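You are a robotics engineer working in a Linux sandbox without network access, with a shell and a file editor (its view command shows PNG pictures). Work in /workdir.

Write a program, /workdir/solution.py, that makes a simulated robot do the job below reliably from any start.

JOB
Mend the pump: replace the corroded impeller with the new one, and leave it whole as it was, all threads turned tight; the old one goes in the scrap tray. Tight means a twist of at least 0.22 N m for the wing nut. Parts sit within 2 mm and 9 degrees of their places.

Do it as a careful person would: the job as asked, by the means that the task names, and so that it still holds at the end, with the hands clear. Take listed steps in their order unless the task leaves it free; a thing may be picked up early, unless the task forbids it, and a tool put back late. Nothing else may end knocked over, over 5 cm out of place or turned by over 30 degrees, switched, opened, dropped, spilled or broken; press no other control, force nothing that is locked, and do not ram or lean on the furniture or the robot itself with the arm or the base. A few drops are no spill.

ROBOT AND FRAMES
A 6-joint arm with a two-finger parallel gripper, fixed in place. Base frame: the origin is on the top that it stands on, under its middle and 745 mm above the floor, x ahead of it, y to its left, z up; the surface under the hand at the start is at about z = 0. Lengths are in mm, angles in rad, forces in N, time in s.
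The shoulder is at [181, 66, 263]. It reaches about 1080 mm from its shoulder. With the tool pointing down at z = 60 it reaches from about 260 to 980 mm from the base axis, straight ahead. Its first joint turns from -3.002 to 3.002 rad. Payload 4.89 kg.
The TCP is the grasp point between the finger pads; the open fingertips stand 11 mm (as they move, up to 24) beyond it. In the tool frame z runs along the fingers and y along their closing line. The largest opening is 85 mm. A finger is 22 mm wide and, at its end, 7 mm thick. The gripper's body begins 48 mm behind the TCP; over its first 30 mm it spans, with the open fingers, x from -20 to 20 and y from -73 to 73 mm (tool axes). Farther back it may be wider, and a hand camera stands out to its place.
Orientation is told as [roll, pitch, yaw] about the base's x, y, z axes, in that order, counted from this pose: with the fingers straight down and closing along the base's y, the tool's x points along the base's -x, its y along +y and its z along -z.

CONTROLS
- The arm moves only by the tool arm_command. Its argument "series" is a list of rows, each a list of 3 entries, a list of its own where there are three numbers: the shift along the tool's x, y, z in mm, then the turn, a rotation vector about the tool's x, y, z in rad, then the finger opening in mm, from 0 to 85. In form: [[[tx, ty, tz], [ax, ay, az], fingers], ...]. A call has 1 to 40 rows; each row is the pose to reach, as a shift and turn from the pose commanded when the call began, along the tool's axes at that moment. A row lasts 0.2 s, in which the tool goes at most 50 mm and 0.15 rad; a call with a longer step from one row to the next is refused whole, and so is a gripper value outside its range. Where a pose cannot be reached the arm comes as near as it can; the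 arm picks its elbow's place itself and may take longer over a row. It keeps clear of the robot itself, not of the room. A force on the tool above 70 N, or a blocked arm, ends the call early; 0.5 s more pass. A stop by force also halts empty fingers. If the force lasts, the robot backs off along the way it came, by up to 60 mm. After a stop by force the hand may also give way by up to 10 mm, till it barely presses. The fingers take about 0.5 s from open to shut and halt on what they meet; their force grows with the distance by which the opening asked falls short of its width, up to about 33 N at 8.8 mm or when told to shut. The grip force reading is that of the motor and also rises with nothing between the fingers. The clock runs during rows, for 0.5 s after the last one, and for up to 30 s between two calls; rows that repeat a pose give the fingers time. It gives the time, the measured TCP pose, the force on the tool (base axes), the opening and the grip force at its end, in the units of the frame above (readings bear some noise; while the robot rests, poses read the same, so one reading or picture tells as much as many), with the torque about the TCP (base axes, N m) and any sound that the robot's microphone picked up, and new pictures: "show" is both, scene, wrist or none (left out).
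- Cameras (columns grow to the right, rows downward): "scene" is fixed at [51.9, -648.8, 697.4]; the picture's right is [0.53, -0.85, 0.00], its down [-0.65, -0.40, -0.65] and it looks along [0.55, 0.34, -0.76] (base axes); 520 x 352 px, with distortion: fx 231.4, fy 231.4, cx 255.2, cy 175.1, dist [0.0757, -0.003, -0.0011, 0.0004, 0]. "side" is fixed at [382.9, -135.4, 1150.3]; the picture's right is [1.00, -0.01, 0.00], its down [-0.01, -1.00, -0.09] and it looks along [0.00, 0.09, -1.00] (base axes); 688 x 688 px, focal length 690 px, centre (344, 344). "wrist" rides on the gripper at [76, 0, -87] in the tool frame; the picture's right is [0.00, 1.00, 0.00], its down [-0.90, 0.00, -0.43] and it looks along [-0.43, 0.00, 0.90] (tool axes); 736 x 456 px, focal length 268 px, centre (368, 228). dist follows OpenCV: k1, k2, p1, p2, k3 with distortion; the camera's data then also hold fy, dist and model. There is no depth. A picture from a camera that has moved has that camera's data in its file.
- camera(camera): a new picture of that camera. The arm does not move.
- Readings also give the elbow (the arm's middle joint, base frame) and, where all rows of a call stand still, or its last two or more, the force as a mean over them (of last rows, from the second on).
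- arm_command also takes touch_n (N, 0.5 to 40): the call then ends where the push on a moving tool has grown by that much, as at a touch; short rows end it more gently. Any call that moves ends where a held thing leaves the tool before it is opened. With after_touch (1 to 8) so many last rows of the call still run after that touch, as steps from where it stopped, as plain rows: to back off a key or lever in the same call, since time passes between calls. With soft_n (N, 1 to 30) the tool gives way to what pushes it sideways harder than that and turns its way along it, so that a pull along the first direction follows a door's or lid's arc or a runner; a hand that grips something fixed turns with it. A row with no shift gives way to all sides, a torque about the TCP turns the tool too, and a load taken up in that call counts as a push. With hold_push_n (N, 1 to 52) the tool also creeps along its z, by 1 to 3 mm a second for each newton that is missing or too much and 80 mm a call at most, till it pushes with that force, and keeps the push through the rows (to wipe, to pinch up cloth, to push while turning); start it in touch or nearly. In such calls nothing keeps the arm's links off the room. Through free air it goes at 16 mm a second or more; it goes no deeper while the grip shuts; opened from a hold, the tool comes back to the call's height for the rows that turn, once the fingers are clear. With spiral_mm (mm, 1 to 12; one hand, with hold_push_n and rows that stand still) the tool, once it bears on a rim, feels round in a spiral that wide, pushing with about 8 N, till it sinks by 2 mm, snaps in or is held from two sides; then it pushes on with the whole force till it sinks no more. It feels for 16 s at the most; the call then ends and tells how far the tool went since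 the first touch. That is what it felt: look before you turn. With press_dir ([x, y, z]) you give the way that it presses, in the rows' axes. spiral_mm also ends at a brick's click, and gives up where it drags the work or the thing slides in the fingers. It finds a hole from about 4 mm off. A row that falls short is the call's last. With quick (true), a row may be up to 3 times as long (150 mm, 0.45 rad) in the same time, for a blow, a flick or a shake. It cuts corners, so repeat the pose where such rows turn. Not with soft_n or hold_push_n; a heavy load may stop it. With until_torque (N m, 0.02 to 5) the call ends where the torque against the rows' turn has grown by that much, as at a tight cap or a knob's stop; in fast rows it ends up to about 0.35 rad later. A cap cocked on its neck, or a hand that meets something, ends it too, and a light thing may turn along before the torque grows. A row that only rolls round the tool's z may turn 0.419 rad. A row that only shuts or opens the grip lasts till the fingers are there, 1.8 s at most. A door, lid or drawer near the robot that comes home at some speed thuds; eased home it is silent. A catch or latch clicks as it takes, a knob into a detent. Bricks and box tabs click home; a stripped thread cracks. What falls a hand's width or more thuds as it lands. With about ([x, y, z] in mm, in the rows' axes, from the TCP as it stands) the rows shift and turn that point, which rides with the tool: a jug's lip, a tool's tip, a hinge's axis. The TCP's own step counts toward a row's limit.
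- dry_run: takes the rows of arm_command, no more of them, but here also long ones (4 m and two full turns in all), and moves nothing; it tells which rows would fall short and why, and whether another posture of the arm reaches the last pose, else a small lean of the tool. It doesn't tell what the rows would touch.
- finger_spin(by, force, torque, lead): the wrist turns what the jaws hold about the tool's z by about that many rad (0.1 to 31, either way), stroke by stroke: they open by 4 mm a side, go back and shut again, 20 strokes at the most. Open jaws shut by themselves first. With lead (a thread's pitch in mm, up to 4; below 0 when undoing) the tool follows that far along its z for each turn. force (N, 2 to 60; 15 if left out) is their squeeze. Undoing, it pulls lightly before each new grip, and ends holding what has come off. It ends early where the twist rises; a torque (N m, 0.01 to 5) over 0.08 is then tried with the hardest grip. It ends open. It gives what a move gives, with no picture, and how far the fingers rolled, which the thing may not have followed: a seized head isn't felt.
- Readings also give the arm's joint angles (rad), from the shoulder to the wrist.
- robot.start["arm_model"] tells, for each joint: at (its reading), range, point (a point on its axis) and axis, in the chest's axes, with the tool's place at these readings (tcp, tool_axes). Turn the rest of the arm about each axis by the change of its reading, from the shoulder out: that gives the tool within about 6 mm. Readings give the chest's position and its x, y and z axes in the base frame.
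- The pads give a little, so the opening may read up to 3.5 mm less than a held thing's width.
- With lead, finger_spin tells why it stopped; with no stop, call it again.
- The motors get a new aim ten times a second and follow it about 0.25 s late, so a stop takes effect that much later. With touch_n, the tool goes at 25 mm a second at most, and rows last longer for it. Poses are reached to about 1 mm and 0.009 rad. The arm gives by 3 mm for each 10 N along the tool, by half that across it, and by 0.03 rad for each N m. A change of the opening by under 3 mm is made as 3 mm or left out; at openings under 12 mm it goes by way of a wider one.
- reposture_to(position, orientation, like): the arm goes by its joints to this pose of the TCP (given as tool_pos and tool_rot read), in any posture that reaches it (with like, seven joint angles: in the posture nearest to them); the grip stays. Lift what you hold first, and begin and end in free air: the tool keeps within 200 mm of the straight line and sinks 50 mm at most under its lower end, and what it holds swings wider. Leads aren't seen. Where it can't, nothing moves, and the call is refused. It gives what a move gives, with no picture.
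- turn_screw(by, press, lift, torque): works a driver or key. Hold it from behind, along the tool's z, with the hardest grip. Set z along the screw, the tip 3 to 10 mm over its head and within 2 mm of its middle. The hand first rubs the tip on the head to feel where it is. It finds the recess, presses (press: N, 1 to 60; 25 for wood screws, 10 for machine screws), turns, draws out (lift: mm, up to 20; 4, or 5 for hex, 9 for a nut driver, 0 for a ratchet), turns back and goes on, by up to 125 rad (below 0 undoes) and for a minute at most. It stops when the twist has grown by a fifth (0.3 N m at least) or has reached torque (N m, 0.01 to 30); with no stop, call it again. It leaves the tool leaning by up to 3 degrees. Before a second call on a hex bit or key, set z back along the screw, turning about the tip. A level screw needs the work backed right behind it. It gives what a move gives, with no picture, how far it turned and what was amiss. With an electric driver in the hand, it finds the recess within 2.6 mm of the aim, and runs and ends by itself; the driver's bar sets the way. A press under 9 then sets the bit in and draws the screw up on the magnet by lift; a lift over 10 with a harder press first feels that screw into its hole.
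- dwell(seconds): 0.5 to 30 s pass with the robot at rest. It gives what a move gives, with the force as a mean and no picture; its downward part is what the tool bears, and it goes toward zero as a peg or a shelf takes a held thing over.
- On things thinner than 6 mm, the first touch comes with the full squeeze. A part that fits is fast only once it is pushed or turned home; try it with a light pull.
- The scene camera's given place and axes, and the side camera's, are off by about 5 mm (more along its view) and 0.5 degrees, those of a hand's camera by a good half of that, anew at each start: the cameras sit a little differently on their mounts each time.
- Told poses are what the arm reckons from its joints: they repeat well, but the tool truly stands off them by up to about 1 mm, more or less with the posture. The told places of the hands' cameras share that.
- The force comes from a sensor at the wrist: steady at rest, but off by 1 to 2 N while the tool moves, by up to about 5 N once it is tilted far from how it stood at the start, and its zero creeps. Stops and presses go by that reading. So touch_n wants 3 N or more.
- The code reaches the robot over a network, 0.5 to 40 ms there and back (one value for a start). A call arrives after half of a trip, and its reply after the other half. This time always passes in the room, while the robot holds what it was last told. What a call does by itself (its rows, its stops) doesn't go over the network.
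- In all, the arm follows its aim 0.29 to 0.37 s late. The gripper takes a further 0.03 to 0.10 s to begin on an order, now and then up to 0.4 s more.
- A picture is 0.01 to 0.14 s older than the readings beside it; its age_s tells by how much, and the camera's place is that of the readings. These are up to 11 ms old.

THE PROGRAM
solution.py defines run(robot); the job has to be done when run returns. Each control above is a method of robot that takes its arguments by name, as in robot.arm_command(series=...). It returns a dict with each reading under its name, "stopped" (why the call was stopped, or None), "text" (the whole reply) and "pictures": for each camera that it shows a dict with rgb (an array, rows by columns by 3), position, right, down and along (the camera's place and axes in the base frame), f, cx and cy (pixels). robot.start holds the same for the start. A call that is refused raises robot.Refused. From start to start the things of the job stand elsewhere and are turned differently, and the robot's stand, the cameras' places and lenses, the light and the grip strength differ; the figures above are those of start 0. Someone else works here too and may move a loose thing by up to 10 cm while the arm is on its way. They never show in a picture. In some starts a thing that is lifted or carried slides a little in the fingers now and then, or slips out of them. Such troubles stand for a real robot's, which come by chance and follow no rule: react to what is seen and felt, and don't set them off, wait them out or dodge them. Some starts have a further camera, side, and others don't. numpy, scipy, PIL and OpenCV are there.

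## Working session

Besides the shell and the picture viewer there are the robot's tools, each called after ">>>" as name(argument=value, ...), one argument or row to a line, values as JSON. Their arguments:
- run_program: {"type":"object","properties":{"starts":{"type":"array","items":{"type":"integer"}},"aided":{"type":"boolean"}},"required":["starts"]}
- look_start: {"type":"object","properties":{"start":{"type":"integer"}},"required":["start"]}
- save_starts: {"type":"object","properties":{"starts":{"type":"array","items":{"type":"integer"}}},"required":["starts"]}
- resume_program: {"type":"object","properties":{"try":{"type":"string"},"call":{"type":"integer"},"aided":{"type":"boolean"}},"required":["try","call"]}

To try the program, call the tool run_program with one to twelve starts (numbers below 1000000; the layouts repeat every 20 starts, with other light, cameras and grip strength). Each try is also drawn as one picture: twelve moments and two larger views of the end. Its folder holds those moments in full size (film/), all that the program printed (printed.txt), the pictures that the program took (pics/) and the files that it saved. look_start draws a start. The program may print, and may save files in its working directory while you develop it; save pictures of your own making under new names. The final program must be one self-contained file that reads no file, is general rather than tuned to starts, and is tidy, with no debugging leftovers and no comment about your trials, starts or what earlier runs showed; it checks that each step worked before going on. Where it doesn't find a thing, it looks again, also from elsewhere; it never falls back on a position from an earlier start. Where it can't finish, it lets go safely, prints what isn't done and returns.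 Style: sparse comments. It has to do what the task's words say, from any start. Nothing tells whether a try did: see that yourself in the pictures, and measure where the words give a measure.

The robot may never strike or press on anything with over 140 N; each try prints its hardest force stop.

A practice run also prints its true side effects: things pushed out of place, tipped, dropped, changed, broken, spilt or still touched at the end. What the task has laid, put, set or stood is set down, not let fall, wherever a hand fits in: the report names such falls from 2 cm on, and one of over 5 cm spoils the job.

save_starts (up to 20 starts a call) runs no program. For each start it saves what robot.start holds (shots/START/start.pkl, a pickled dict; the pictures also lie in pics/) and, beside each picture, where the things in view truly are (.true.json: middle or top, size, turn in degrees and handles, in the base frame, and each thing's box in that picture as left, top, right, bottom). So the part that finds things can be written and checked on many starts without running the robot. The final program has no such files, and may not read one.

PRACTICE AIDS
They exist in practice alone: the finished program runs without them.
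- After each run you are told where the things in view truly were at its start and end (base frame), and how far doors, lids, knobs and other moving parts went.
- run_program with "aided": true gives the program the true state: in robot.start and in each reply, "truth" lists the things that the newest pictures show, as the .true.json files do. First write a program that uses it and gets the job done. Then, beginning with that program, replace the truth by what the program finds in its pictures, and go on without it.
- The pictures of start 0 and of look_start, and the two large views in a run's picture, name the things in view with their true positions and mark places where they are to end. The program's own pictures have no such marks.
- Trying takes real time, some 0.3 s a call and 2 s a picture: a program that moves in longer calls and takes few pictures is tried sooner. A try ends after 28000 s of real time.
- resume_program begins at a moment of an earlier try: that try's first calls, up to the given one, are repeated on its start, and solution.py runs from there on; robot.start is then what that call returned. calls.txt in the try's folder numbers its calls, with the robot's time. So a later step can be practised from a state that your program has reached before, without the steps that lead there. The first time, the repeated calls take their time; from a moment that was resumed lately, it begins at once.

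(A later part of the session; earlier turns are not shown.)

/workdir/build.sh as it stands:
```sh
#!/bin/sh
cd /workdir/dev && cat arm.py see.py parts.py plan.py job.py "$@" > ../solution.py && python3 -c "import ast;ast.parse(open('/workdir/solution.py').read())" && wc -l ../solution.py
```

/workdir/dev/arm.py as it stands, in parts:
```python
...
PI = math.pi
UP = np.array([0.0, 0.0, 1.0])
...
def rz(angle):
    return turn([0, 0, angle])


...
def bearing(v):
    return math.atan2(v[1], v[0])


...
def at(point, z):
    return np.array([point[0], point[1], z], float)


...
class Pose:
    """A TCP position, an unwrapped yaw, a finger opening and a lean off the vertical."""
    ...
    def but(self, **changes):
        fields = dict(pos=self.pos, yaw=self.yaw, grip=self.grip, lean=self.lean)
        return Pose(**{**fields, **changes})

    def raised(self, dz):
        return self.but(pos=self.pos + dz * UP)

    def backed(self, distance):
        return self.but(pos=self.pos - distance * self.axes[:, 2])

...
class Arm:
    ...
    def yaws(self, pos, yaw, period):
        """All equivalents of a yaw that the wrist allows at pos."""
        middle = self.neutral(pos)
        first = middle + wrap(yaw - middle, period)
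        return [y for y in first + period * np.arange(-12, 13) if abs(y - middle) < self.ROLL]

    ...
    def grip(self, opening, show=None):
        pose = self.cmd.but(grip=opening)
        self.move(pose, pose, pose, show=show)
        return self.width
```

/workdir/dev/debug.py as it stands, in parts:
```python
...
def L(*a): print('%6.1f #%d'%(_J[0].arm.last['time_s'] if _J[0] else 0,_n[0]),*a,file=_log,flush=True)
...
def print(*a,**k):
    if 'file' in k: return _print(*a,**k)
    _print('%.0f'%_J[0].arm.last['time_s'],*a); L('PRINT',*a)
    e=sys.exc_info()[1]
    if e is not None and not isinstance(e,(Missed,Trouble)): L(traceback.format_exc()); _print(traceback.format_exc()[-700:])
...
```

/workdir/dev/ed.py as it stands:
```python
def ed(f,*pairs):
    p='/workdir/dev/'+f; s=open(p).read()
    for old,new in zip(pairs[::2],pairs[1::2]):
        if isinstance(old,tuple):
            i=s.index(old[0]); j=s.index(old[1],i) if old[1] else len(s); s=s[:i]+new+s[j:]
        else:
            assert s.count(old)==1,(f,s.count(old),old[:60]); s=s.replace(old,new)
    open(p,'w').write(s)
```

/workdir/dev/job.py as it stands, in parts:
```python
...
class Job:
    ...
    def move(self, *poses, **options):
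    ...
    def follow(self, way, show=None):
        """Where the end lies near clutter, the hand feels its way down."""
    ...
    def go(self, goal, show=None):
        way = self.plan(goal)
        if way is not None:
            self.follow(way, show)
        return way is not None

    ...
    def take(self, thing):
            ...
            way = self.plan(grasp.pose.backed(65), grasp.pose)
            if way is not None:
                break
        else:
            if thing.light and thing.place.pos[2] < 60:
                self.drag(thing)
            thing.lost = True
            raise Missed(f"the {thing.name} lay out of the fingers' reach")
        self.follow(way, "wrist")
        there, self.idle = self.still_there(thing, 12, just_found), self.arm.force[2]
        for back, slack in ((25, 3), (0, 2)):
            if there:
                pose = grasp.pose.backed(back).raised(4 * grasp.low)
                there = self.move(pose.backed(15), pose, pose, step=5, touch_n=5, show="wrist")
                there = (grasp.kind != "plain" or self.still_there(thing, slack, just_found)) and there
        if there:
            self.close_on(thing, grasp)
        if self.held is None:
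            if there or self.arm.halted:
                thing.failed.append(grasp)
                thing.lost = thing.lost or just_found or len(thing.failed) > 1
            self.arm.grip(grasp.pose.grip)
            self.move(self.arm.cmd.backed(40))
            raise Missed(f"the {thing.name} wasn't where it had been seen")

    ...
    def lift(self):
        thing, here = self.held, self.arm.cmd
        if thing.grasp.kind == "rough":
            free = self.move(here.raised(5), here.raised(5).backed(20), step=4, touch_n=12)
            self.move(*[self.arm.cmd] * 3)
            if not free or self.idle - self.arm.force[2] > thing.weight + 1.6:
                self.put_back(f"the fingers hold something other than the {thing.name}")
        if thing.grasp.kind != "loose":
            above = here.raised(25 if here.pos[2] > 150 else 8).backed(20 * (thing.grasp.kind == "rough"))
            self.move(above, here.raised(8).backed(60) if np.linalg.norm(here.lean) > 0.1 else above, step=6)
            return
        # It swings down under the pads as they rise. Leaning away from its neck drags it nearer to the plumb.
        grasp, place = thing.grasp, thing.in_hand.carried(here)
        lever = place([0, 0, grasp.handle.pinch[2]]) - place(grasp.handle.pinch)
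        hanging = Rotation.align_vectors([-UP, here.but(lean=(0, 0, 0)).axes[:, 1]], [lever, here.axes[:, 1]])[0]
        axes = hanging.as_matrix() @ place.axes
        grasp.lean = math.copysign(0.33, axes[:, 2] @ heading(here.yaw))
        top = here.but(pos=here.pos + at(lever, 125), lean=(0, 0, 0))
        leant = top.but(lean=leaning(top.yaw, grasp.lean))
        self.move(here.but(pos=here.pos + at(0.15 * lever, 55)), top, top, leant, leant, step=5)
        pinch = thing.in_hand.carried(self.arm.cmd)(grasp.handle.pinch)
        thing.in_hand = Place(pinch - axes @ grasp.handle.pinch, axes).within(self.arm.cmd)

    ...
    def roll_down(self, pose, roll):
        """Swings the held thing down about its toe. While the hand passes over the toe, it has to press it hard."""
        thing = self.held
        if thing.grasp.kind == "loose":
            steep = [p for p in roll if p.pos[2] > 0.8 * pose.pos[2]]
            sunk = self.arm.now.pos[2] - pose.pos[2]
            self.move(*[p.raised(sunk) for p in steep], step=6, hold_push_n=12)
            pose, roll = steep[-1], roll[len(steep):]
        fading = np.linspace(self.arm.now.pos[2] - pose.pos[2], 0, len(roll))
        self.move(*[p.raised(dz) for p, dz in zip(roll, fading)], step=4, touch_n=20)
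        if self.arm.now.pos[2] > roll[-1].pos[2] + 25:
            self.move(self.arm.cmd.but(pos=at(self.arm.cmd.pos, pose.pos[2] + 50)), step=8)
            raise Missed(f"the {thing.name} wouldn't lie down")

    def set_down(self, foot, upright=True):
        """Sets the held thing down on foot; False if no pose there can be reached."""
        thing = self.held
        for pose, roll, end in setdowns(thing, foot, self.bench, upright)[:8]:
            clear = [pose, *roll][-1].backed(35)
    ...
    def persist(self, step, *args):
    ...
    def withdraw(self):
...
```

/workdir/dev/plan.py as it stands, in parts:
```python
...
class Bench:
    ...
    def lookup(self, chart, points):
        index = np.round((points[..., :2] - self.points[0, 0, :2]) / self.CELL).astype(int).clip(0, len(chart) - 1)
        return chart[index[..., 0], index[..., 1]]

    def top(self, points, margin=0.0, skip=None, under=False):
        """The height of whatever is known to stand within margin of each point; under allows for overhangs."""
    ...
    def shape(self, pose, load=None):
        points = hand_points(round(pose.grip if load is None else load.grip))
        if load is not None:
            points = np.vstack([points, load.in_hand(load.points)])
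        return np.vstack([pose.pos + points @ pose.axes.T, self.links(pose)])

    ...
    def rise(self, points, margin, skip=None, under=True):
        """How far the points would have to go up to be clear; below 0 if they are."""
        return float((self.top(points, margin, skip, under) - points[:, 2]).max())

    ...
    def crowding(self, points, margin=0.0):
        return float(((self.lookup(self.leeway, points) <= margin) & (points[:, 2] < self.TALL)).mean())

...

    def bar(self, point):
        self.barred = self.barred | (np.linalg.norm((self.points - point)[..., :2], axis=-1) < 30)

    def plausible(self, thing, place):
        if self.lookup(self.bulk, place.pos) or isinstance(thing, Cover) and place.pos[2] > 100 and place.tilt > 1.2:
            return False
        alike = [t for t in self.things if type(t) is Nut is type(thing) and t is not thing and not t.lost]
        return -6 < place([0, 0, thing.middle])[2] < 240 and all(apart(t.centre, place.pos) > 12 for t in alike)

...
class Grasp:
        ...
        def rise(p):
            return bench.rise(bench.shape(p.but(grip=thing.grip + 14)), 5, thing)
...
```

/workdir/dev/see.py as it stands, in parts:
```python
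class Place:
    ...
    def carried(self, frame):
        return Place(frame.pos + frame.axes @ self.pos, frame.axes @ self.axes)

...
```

View /workdir/v/a.png

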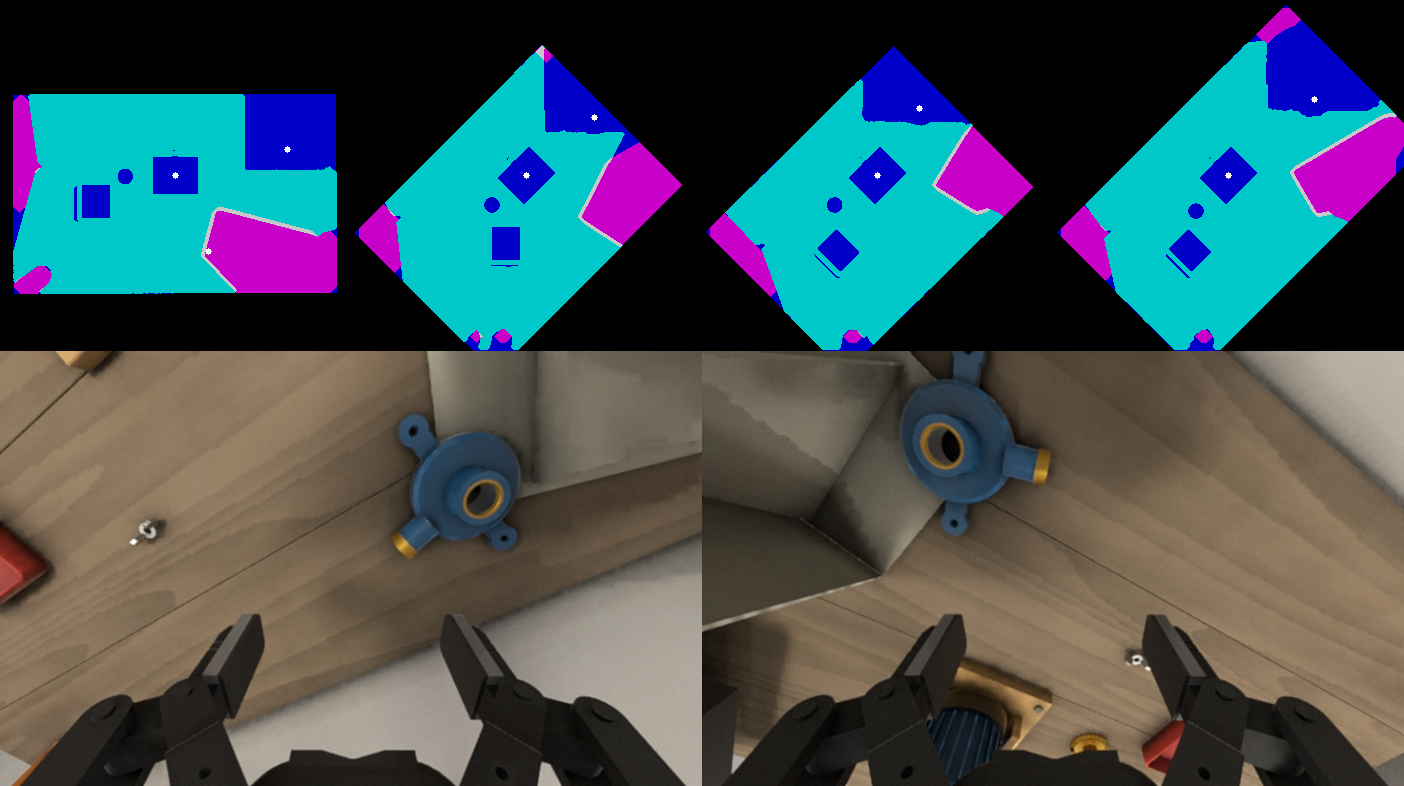

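```bash
cd /workdir && cat > /tmp/e.py <<'E'
import sys; sys.path.insert(0,'/workdir/dev')
from ed import ed
ed('plan.py',
"""        if self.lookup(self.bulk, place.pos) or isinstance(thing, Cover) and place.pos[2] > 100 and place.tilt > 1.2:
            return False
""",
"""        if self.lookup(self.bulk, place.pos) and (isinstance(thing, Tray) or place(thing.points)[:, 2].min() > 8):
            return False
        if isinstance(thing, Cover) and place.pos[2] > 100 and place.tilt > 1.2:
            return False
""",
"    def bar(self, point):\n",
'''    def refuge(self, point):
        """The nearest place that lies clear of clutter and of all that is known."""
        clear = self.bare & (self.leeway > 90) & (self.top(self.points, 85) == 0)
        places = self.points[clear & (np.linalg.norm(self.points, axis=-1) > 380)]
        return places[cdist([point], places).argmin()]

    def bar(self, point):
''')
ed('job.py',
"""        self.follow(way, "wrist")
        there, self.idle =""",
"""        thing.failed.append(grasp)
        self.follow(way, "wrist")
        thing.failed.pop()
        there, self.idle =""",
('        if thing.grasp.kind != "loose":\n            above','        lever = place([0, 0, grasp.handle'),
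'''        if thing.grasp.kind == "loose":
            self.hoist()
        else:
            above = here.raised(25 if here.pos[2] > 150 else 8).backed(20 * (thing.grasp.kind == "rough"))
            self.move(above, here.raised(8).backed(60) if np.linalg.norm(here.lean) > 0.1 else above, step=6)
        # Clutter may overhang, so the hand feels its way out from beside it before it goes higher.
        if here.pos[2] < 150 and self.bench.crowding(self.bench.shape(here, thing)):
            here = self.arm.cmd
            self.move(here.but(pos=at(self.bench.refuge(here.pos), here.pos[2])), step=5, touch_n=6)

    def hoist(self):
        """A thing in a loose grip swings down as the pads rise. Leaning away from its neck drags it nearer plumb."""
        thing, here = self.held, self.arm.cmd
        grasp, place = thing.grasp, thing.in_hand.carried(here)
''')
E
python3 /tmp/e.py; cat > dev/leaf.py <<'E'


# ---- dev harness: leaves things against the leaflet (not part of the final program)
import random
_rng=random.Random()
def _leaf(robot):
    s=Job(robot); s.persist(s.survey); b=s.bench
    kind=_rng.choice(['cover','cover','cover','new','nut']); L('PRINT kind',kind)
    if kind=='cover':
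        for n in s.nuts: s.persist(s.take_off,n)
        t=s.cover
    else: t=s.nuts[0] if kind=='nut' else s.new
    if kind!='new': s.persist(s.take_off,t)
    s.persist(s.fetch,t); n=0
    lab,_=ndimage.label(b.bulk); big=lab==np.bincount(lab[lab>0]).argmax()
    dist=ndimage.distance_transform_edt(~big)*4; inner=b.points[big]
    ok=b.points[(abs(dist-130)<4)&b.bare&(b.top(b.points,95)==0)&(np.linalg.norm(b.points,axis=-1)>420)&(np.linalg.norm(b.points-b.pump.pos,axis=-1)<420)]
    for _ in range(40):
        if s.arm.last['time_s']>(900 if kind=='cover' else 650): break
        p=ok[_rng.randrange(len(ok))]; q=inner[cdist([p],inner).argmin()]; d=(q-p)/np.linalg.norm(q-p)
        d=rz(_rng.uniform(-.1,.5))@d
        ys=s.arm.yaws(p,bearing(-d)+PI+_rng.uniform(-1,1),2*PI)
        if not ys: continue
        pose=Pose(at(p,t.hold+6),ys[0],0)
        try:
            if not s.go(pose): continue
            s.move(pose.but(pos=pose.pos+170*d),step=5,touch_n=4)
            s.move(s.arm.cmd.but(pos=s.arm.cmd.pos-1*d-3*UP),step=2)
            L('SABOTAGE',t.name,'at',s.arm.cmd.pos.round(),0,0)
            s.arm.grip(t.grip+8); s.arm.move(s.arm.cmd.raised(30),step=5,touch_n=6)
            s.arm.move(s.arm.cmd.but(pos=at(p,s.arm.cmd.pos[2]+30)),step=5,touch_n=8); s.arm.grip(0)
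            s.move(s.arm.cmd)
        except Missed as m: pass
        t0=s.arm.last['time_s']; n+=1
        try: s.persist(s.fetch,t)
        except (Trouble,Missed) as e: L('PRINT FAIL',n,e); print('FAIL',kind,n,e); break
        L('PRINT RECOVERED',n,'in %.0f'%(s.arm.last['time_s']-t0))
    print('END',kind,n)
    s.withdraw()
_run=_leaf
E
./build.sh debug.py leaf.py; grep -n "def lift" -A36 dev/job.py
```

```text
2126 ../solution.py
293:    def lift(self):
294-        thing, here = self.held, self.arm.cmd
295-        if thing.grasp.kind == "rough":
296-            free = self.move(here.raised(5), here.raised(5).backed(20), step=4, touch_n=12)
297-            self.move(*[self.arm.cmd] * 3)
298-            if not free or self.idle - self.arm.force[2] > thing.weight + 1.6:
299-                self.put_back(f"the fingers hold something other than the {thing.name}")
300-        if thing.grasp.kind == "loose":
301-            self.hoist()
302-        else:
303-            above = here.raised(25 if here.pos[2] > 150 else 8).backed(20 * (thing.grasp.kind == "rough"))
304-            self.move(above, here.raised(8).backed(60) if np.linalg.norm(here.lean) > 0.1 else above, step=6)
305-        # Clutter may overhang, so the hand feels its way out from beside it before it goes higher.
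306-        if here.pos[2] < 150 and self.bench.crowding(self.bench.shape(here, thing)):
307-            here = self.arm.cmd
308-            self.move(here.but(pos=at(self.bench.refuge(here.pos), here.pos[2])), step=5, touch_n=6)
309-
310-    def hoist(self):
311-        """A thing in a loose grip swings down as the pads rise. Leaning away from its neck drags it nearer plumb."""
312-        thing, here = self.held, self.arm.cmd
313-        grasp, place = thing.grasp, thing.in_hand.carried(here)
314-        lever = place([0, 0, grasp.handle.pinch[2]]) - place(grasp.handle.pinch)
315-        hanging = Rotation.align_vectors([-UP, here.but(lean=(0, 0, 0)).axes[:, 1]], [lever, here.axes[:, 1]])[0]
316-        axes = hanging.as_matrix() @ place.axes
317-        grasp.lean = math.copysign(0.33, axes[:, 2] @ heading(here.yaw))
318-        top = here.but(pos=here.pos + at(lever, 125), lean=(0, 0, 0))
319-        leant = top.but(lean=leaning(top.yaw, grasp.lean))
320-        self.move(here.but(pos=here.pos + at(0.15 * lever, 55)), top, top, leant, leant, step=5)
321-        pinch = thing.in_hand.carried(self.arm.cmd)(grasp.handle.pinch)
322-        thing.in_hand = Place(pinch - axes @ grasp.handle.pinch, axes).within(self.arm.cmd)
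323-
324-    def release(self):
325-        thing, self.held = self.held, None
326-        thing.failed = []
327-        self.arm.grip(min(85, thing.grip + 18))
328-
329-    def roll_down(self, pose, roll):
```

>>> run_program(
  starts=[116,110,114,107,95,85,100,91,89,117],
  aided=true,
)

```text
start 116: the program ran to its end; ended at 1039 s after 995 calls; force stops 0; side effects: none; picture: runs/047_start116/film.png
truly, at the start (base frame, mm): new impeller middle [166.0, -649.0, 13.0], turned -151.0 degrees; pump cover middle [147.0, -450.0, 176.0], turned -90.0 degrees; wing nut middle [162.0, -382.0, 171.0], turned -90.0 degrees; wing nut middle [162.0, -518.0, 171.0], turned -90.0 degrees; corroded impeller middle [162.0, -450.0, 165.0], turned -90.0 degrees; scrap tray inside top [265.0, -775.0, 4.0], turned -90.0 degrees
truly, at the end (base frame, mm): new impeller middle [166.0, -649.0, 13.0], turned -151.0 degrees; pump cover middle [147.0, -450.0, 176.0], turned -90.0 degrees; wing nut middle [162.0, -382.0, 171.0], turned -90.0 degrees; wing nut middle [332.0, -265.0, 11.0], turned 135.0 degrees; corroded impeller middle [162.0, -450.0, 165.0], turned -90.0 degrees; scrap tray inside top [265.0, -775.0, 4.0], turned -90.0 degrees; scrap tray middle [265.0, -775.0, 14.0], turned -90.0 degrees; bearing grease tin middle [555.0, -980.0, 55.0], turned -101.0 degrees
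1031 FAIL nut 1 the first wing nut wasn't found
1031 END nut 1

start 110: the program ran to its end; ended at 1107 s after 374 calls; force stops 1, the hardest at 78 N; side effects: none; picture: runs/047_start110/film.png
truly, at the start (base frame, mm): new impeller middle [408.0, -413.0, 13.0], turned -56.0 degrees; pump cover middle [281.0, -285.0, 176.0], turned -45.0 degrees; wing nut middle [243.0, -226.0, 171.0], turned -45.0 degrees; wing nut middle [339.0, -322.0, 171.0], turned -45.0 degrees; corroded impeller middle [291.0, -274.0, 165.0], turned -45.0 degrees; scrap tray inside top [566.0, -359.0, 4.0], turned 90.0 degrees
truly, at the end (base frame, mm): new impeller middle [408.0, -413.0, 13.0], turned -56.0 degrees; pump cover middle [734.0, -378.0, 26.0], turned -39.0 degrees; wing nut middle [560.0, -529.0, 11.0], turned -57.0 degrees; wing nut middle [428.0, -559.0, 11.0], turned -68.0 degrees; corroded impeller middle [291.0, -274.0, 165.0], turned -45.0 degrees; scrap tray inside top [566.0, -359.0, 4.0], turned 90.0 degrees; bearing grease tin middle [944.0, -371.0, 55.0], turned -56.0 degrees; scrap tray middle [566.0, -359.0, 14.0], turned 90.0 degrees
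433 Trying again: the cover slipped out
487 Trying again: the cover slipped out
1014 Trying again: the way was blocked
1082 END cover 4

start 114: the program ran to its end; ended at 846 s after 284 calls; force stops 0; side effects: none; picture: runs/047_start114/film.png
truly, at the start (base frame, mm): new impeller middle [447.0, -341.0, 13.0], turned -70.0 degrees; pump cover middle [316.0, -179.0, 176.0], turned -45.0 degrees; wing nut middle [279.0, -120.0, 171.0], turned -45.0 degrees; wing nut middle [375.0, -216.0, 171.0], turned -45.0 degrees; corroded impeller middle [327.0, -168.0, 165.0], turned -45.0 degrees; scrap tray inside top [629.0, -325.0, 4.0], turned -45.0 degrees
truly, at the end (base frame, mm): new impeller middle [558.0, -89.0, 13.0], turned -20.0 degrees; pump cover middle [316.0, -179.0, 176.0], turned -45.0 degrees; wing nut middle [279.0, -120.0, 171.0], turned -45.0 degrees; wing nut middle [375.0, -216.0, 171.0], turned -45.0 degrees; corroded impeller middle [327.0, -168.0, 165.0], turned -45.0 degrees; scrap tray inside top [629.0, -325.0, 4.0], turned -45.0 degrees; scrap tray middle [629.0, -325.0, 14.0], turned -45.0 degrees
822 END new 4

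start 107: the program ran to its end; ended at 1883 s after 780 calls; force stops 0; side effects: none; picture: runs/047_start107/film.png
truly, at the start (base frame, mm): new impeller middle [505.0, -475.0, 13.0], turned -40.0 degrees; pump cover middle [351.0, -356.0, 176.0], turned -45.0 degrees; wing nut middle [314.0, -297.0, 171.0], turned -45.0 degrees; wing nut middle [410.0, -393.0, 171.0], turned -45.0 degrees; corroded impeller middle [362.0, -345.0, 165.0], turned -45.0 degrees; scrap tray inside top [665.0, -502.0, 4.0], turned -45.0 degrees
truly, at the end (base frame, mm): new impeller middle [505.0, -475.0, 13.0], turned -40.0 degrees; pump cover middle [351.0, -356.0, 176.0], turned -45.0 degrees; wing nut middle [314.0, -297.0, 171.0], turned -45.0 degrees; wing nut middle [351.0, -56.0, 11.0], turned 86.0 degrees; corroded impeller middle [362.0, -345.0, 165.0], turned -45.0 degrees; scrap tray inside top [665.0, -502.0, 4.0], turned -45.0 degrees; scrap tray middle [665.0, -502.0, 14.0], turned -45.0 degrees; bearing grease tin middle [1015.0, -442.0, 55.0], turned -56.0 degrees
844 Trying again: the first wing nut wasn't where it had been seen
1874 FAIL nut 2 the first wing nut wasn't found
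1874 END nut 2

start 95: the program ran to its end; ended at 993 s after 337 calls; force stops 0; side effects: none; picture: runs/047_start95/film.png
truly, at the start (base frame, mm): new impeller middle [126.0, -619.0, 13.0], turned -114.0 degrees; pump cover middle [197.0, -500.0, 176.0], turned -90.0 degrees; wing nut middle [212.0, -432.0, 171.0], turned -90.0 degrees; wing nut middle [212.0, -568.0, 171.0], turned -90.0 degrees; corroded impeller middle [212.0, -500.0, 165.0], turned -90.0 degrees; scrap tray inside top [274.0, -667.0, 4.0], turned 7.0 degrees; pump leaflet middle [574.0, -96.0, 133.0], turned -94.0 degrees
truly, at the end (base frame, mm): new impeller middle [126.0, -619.0, 13.0], turned -114.0 degrees; pump cover middle [446.0, -694.0, 26.0], turned -70.0 degrees; wing nut middle [448.0, -545.0, 11.0], turned -66.0 degrees; wing nut middle [117.0, -769.0, 11.0], turned -96.0 degrees; corroded impeller middle [212.0, -500.0, 165.0], turned -90.0 degrees; scrap tray inside top [274.0, -667.0, 4.0], turned 7.0 degrees; scrap tray middle [274.0, -667.0, 14.0], turned 7.0 degrees
968 END cover 4

start 85: the program ran to its end; ended at 1079 s after 369 calls; force stops 0; side effects: none; picture: runs/047_start85/film.png
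truly, at the start (base frame, mm): new impeller middle [675.0, -307.0, 13.0], turned -150.0 degrees; pump cover middle [422.0, -356.0, 176.0], turned -45.0 degrees; wing nut middle [385.0, -297.0, 171.0], turned -45.0 degrees; wing nut middle [481.0, -393.0, 171.0], turned -45.0 degrees; corroded impeller middle [433.0, -345.0, 165.0], turned -45.0 degrees; scrap tray inside top [643.0, -502.0, 4.0], turned 25.0 degrees; pump leaflet middle [413.0, 54.0, 133.0], turned -24.0 degrees
truly, at the end (base frame, mm): new impeller middle [675.0, -307.0, 13.0], turned -150.0 degrees; pump cover middle [714.0, -167.0, 26.0], turned -25.0 degrees; wing nut middle [204.0, -345.0, 11.0], turned -88.0 degrees; wing nut middle [487.0, -578.0, 11.0], turned -64.0 degrees; corroded impeller middle [433.0, -345.0, 165.0], turned -45.0 degrees; scrap tray inside top [643.0, -502.0, 4.0], turned 25.0 degrees
1053 END cover 4

start 100: the program ran to its end; ended at 1251 s after 539 calls; force stops 0; side effects: none; picture: runs/047_start100/film.png
truly, at the start (base frame, mm): new impeller middle [560.0, -93.0, 13.0], turned 31.0 degrees; pump cover middle [387.0, -179.0, 176.0], turned -45.0 degrees; wing nut middle [349.0, -120.0, 171.0], turned -45.0 degrees; wing nut middle [445.0, -216.0, 171.0], turned -45.0 degrees; corroded impeller middle [397.0, -168.0, 165.0], turned -45.0 degrees; scrap tray inside top [643.0, -202.0, 4.0], turned 142.0 degrees
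truly, at the end (base frame, mm): new impeller middle [560.0, -93.0, 13.0], turned 31.0 degrees; pump cover middle [387.0, -179.0, 176.0], turned -45.0 degrees; wing nut middle [349.0, -120.0, 171.0], turned -45.0 degrees; wing nut middle [490.0, 100.0, 11.0], turned -157.0 degrees; corroded impeller middle [397.0, -168.0, 165.0], turned -45.0 degrees; scrap tray inside top [643.0, -202.0, 4.0], turned 142.0 degrees; bearing grease tin middle [1050.0, -265.0, 55.0], turned -56.0 degrees; scrap tray middle [643.0, -202.0, 14.0], turned 142.0 degrees
1232 FAIL nut 1 the first wing nut wasn't found
1232 END nut 1

start 91: the program ran to its end; ended at 1049 s after 343 calls; force stops 0; side effects: none; picture: runs/047_start91/film.png
truly, at the start (base frame, mm): new impeller middle [639.0, -295.0, 13.0], turned -65.0 degrees; pump cover middle [422.0, -285.0, 176.0], turned -45.0 degrees; wing nut middle [385.0, -226.0, 171.0], turned -45.0 degrees; wing nut middle [481.0, -322.0, 171.0], turned -45.0 degrees; corroded impeller middle [433.0, -274.0, 165.0], turned -45.0 degrees; scrap tray inside top [735.0, -431.0, 4.0], turned -45.0 degrees; pump leaflet middle [383.0, 162.0, 133.0], turned -52.0 degrees
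truly, at the end (base frame, mm): new impeller middle [639.0, -295.0, 13.0], turned -65.0 degrees; pump cover middle [753.0, -260.0, 26.0], turned -30.0 degrees; wing nut middle [681.0, -156.0, 11.0], turned -26.0 degrees; wing nut middle [537.0, -491.0, 11.0], turned -57.0 degrees; corroded impeller middle [433.0, -274.0, 165.0], turned -45.0 degrees; scrap tray inside top [735.0, -431.0, 4.0], turned -45.0 degrees; scrap tray middle [735.0, -431.0, 14.0], turned -45.0 degrees; bearing grease tin middle [1085.0, -371.0, 55.0], turned -56.0 degrees
1024 END cover 4

start 89: the program ran to its end; ended at 1002 s after 326 calls; force stops 0; side effects: none; picture: runs/047_start89/film.png
truly, at the start (base frame, mm): new impeller middle [481.0, -398.0, 13.0], turned 55.0 degrees; pump cover middle [316.0, -320.0, 176.0], turned -45.0 degrees; wing nut middle [279.0, -262.0, 171.0], turned -45.0 degrees; wing nut middle [375.0, -358.0, 171.0], turned -45.0 degrees; corroded impeller middle [327.0, -310.0, 165.0], turned -45.0 degrees; scrap tray inside top [629.0, -467.0, 4.0], turned -45.0 degrees; pump leaflet middle [316.0, 138.0, 133.0], turned -62.0 degrees
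truly, at the end (base frame, mm): new impeller middle [481.0, -398.0, 13.0], turned 55.0 degrees; pump cover middle [505.0, -649.0, 26.0], turned -64.0 degrees; wing nut middle [558.0, -249.0, 11.0], turned -41.0 degrees; wing nut middle [415.0, -535.0, 11.0], turned -68.0 degrees; corroded impeller middle [327.0, -310.0, 165.0], turned -45.0 degrees; scrap tray inside top [629.0, -467.0, 4.0], turned -45.0 degrees; scrap tray middle [629.0, -467.0, 14.0], turned -45.0 degrees
299 Trying again: the cover wasn't where it had been seen
484 Trying again: the cover slipped out
838 Trying again: the cover slipped out
978 END cover 3

start 117: the program ran to its end; ended at 1076 s after 349 calls; force stops 0; side effects: none; picture: runs/047_start117/film.png
truly, at the start (base frame, mm): new impeller middle [553.0, -243.0, 13.0], turned 91.0 degrees; pump cover middle [281.0, -285.0, 176.0], turned -45.0 degrees; wing nut middle [243.0, -226.0, 171.0], turned -45.0 degrees; wing nut middle [339.0, -322.0, 171.0], turned -45.0 degrees; corroded impeller middle [291.0, -274.0, 165.0], turned -45.0 degrees; scrap tray inside top [594.0, -431.0, 4.0], turned -45.0 degrees
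truly, at the end (base frame, mm): new impeller middle [553.0, -243.0, 13.0], turned 91.0 degrees; pump cover middle [640.0, -172.0, 26.0], turned -28.0 degrees; wing nut middle [491.0, -568.0, 11.0], turned -64.0 degrees; wing nut middle [402.0, -487.0, 11.0], turned -67.0 degrees; corroded impeller middle [291.0, -274.0, 165.0], turned -45.0 degrees; scrap tray inside top [594.0, -431.0, 4.0], turned -45.0 degrees; scrap tray middle [594.0, -431.0, 14.0], turned -45.0 degrees
992 Trying again: something is in the way of the cover
1053 END cover 4
```

```bash
cd /workdir && ls && cat build.sh && wc -l dev/*.py
```

```text
build.sh
dev
dev_bak1
dev_bak2
dev_bak3
dev_bak4
dev_bak5
dev_bak6
g33.py
lg.sh
mg.py
mont.py
pics
runs
shots
sm.py
solution.py
start0
v
#!/bin/sh
cd /workdir/dev && cat arm.py see.py parts.py plan.py job.py "$@" > ../solution.py && python3 -c "import ast;ast.parse(open('/workdir/solution.py').read())" && wc -l ../solution.py
   276 dev/arm.py
    59 dev/base.py
   153 dev/collect.py
   195 dev/collect2.py
     1 dev/conf.py
    85 dev/debug.py
    26 dev/e1.py
    30 dev/e2.py
    54 dev/e3.py
    31 dev/e4.py
    21 dev/e5.py
    18 dev/e6.py
    21 dev/e7.py
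    11 dev/e8.py
    15 dev/e9.py
     8 dev/ed.py
    15 dev/g1.py
    19 dev/g2.py
    23 dev/g3.py
     9 dev/g4.py
    28 dev/g5.py
   650 dev/job.py
    40 dev/leaf.py
    72 dev/loop.py
    39 dev/off.py
   382 dev/parts.py
   430 dev/plan.py
    30 dev/probe.py
    24 dev/sab.py
   263 dev/see.py
    10 dev/t1.py
     7 dev/t10.py
    45 dev/t11.py
    45 dev/t11b.py
    15 dev/t12.py
    54 dev/t13.py
    17 dev/t14.py
     9 dev/t15.py
    16 dev/t16.py
     6 dev/t17.py
    13 dev/t18.py
    15 dev/t19.py
    34 dev/t2.py
    48 dev/t20.py
    10 dev/t21.py
     7 dev/t22.py
    21 dev/t3.py
    10 dev/t4.py
    10 dev/t5.py
    10 dev/t6.py
    23 dev/t7.py
     6 dev/t8.py
    61 dev/t9.py
    20 dev/tight.py
    14 dev/twist.py
    22 dev/vis.py
  3576 total
```

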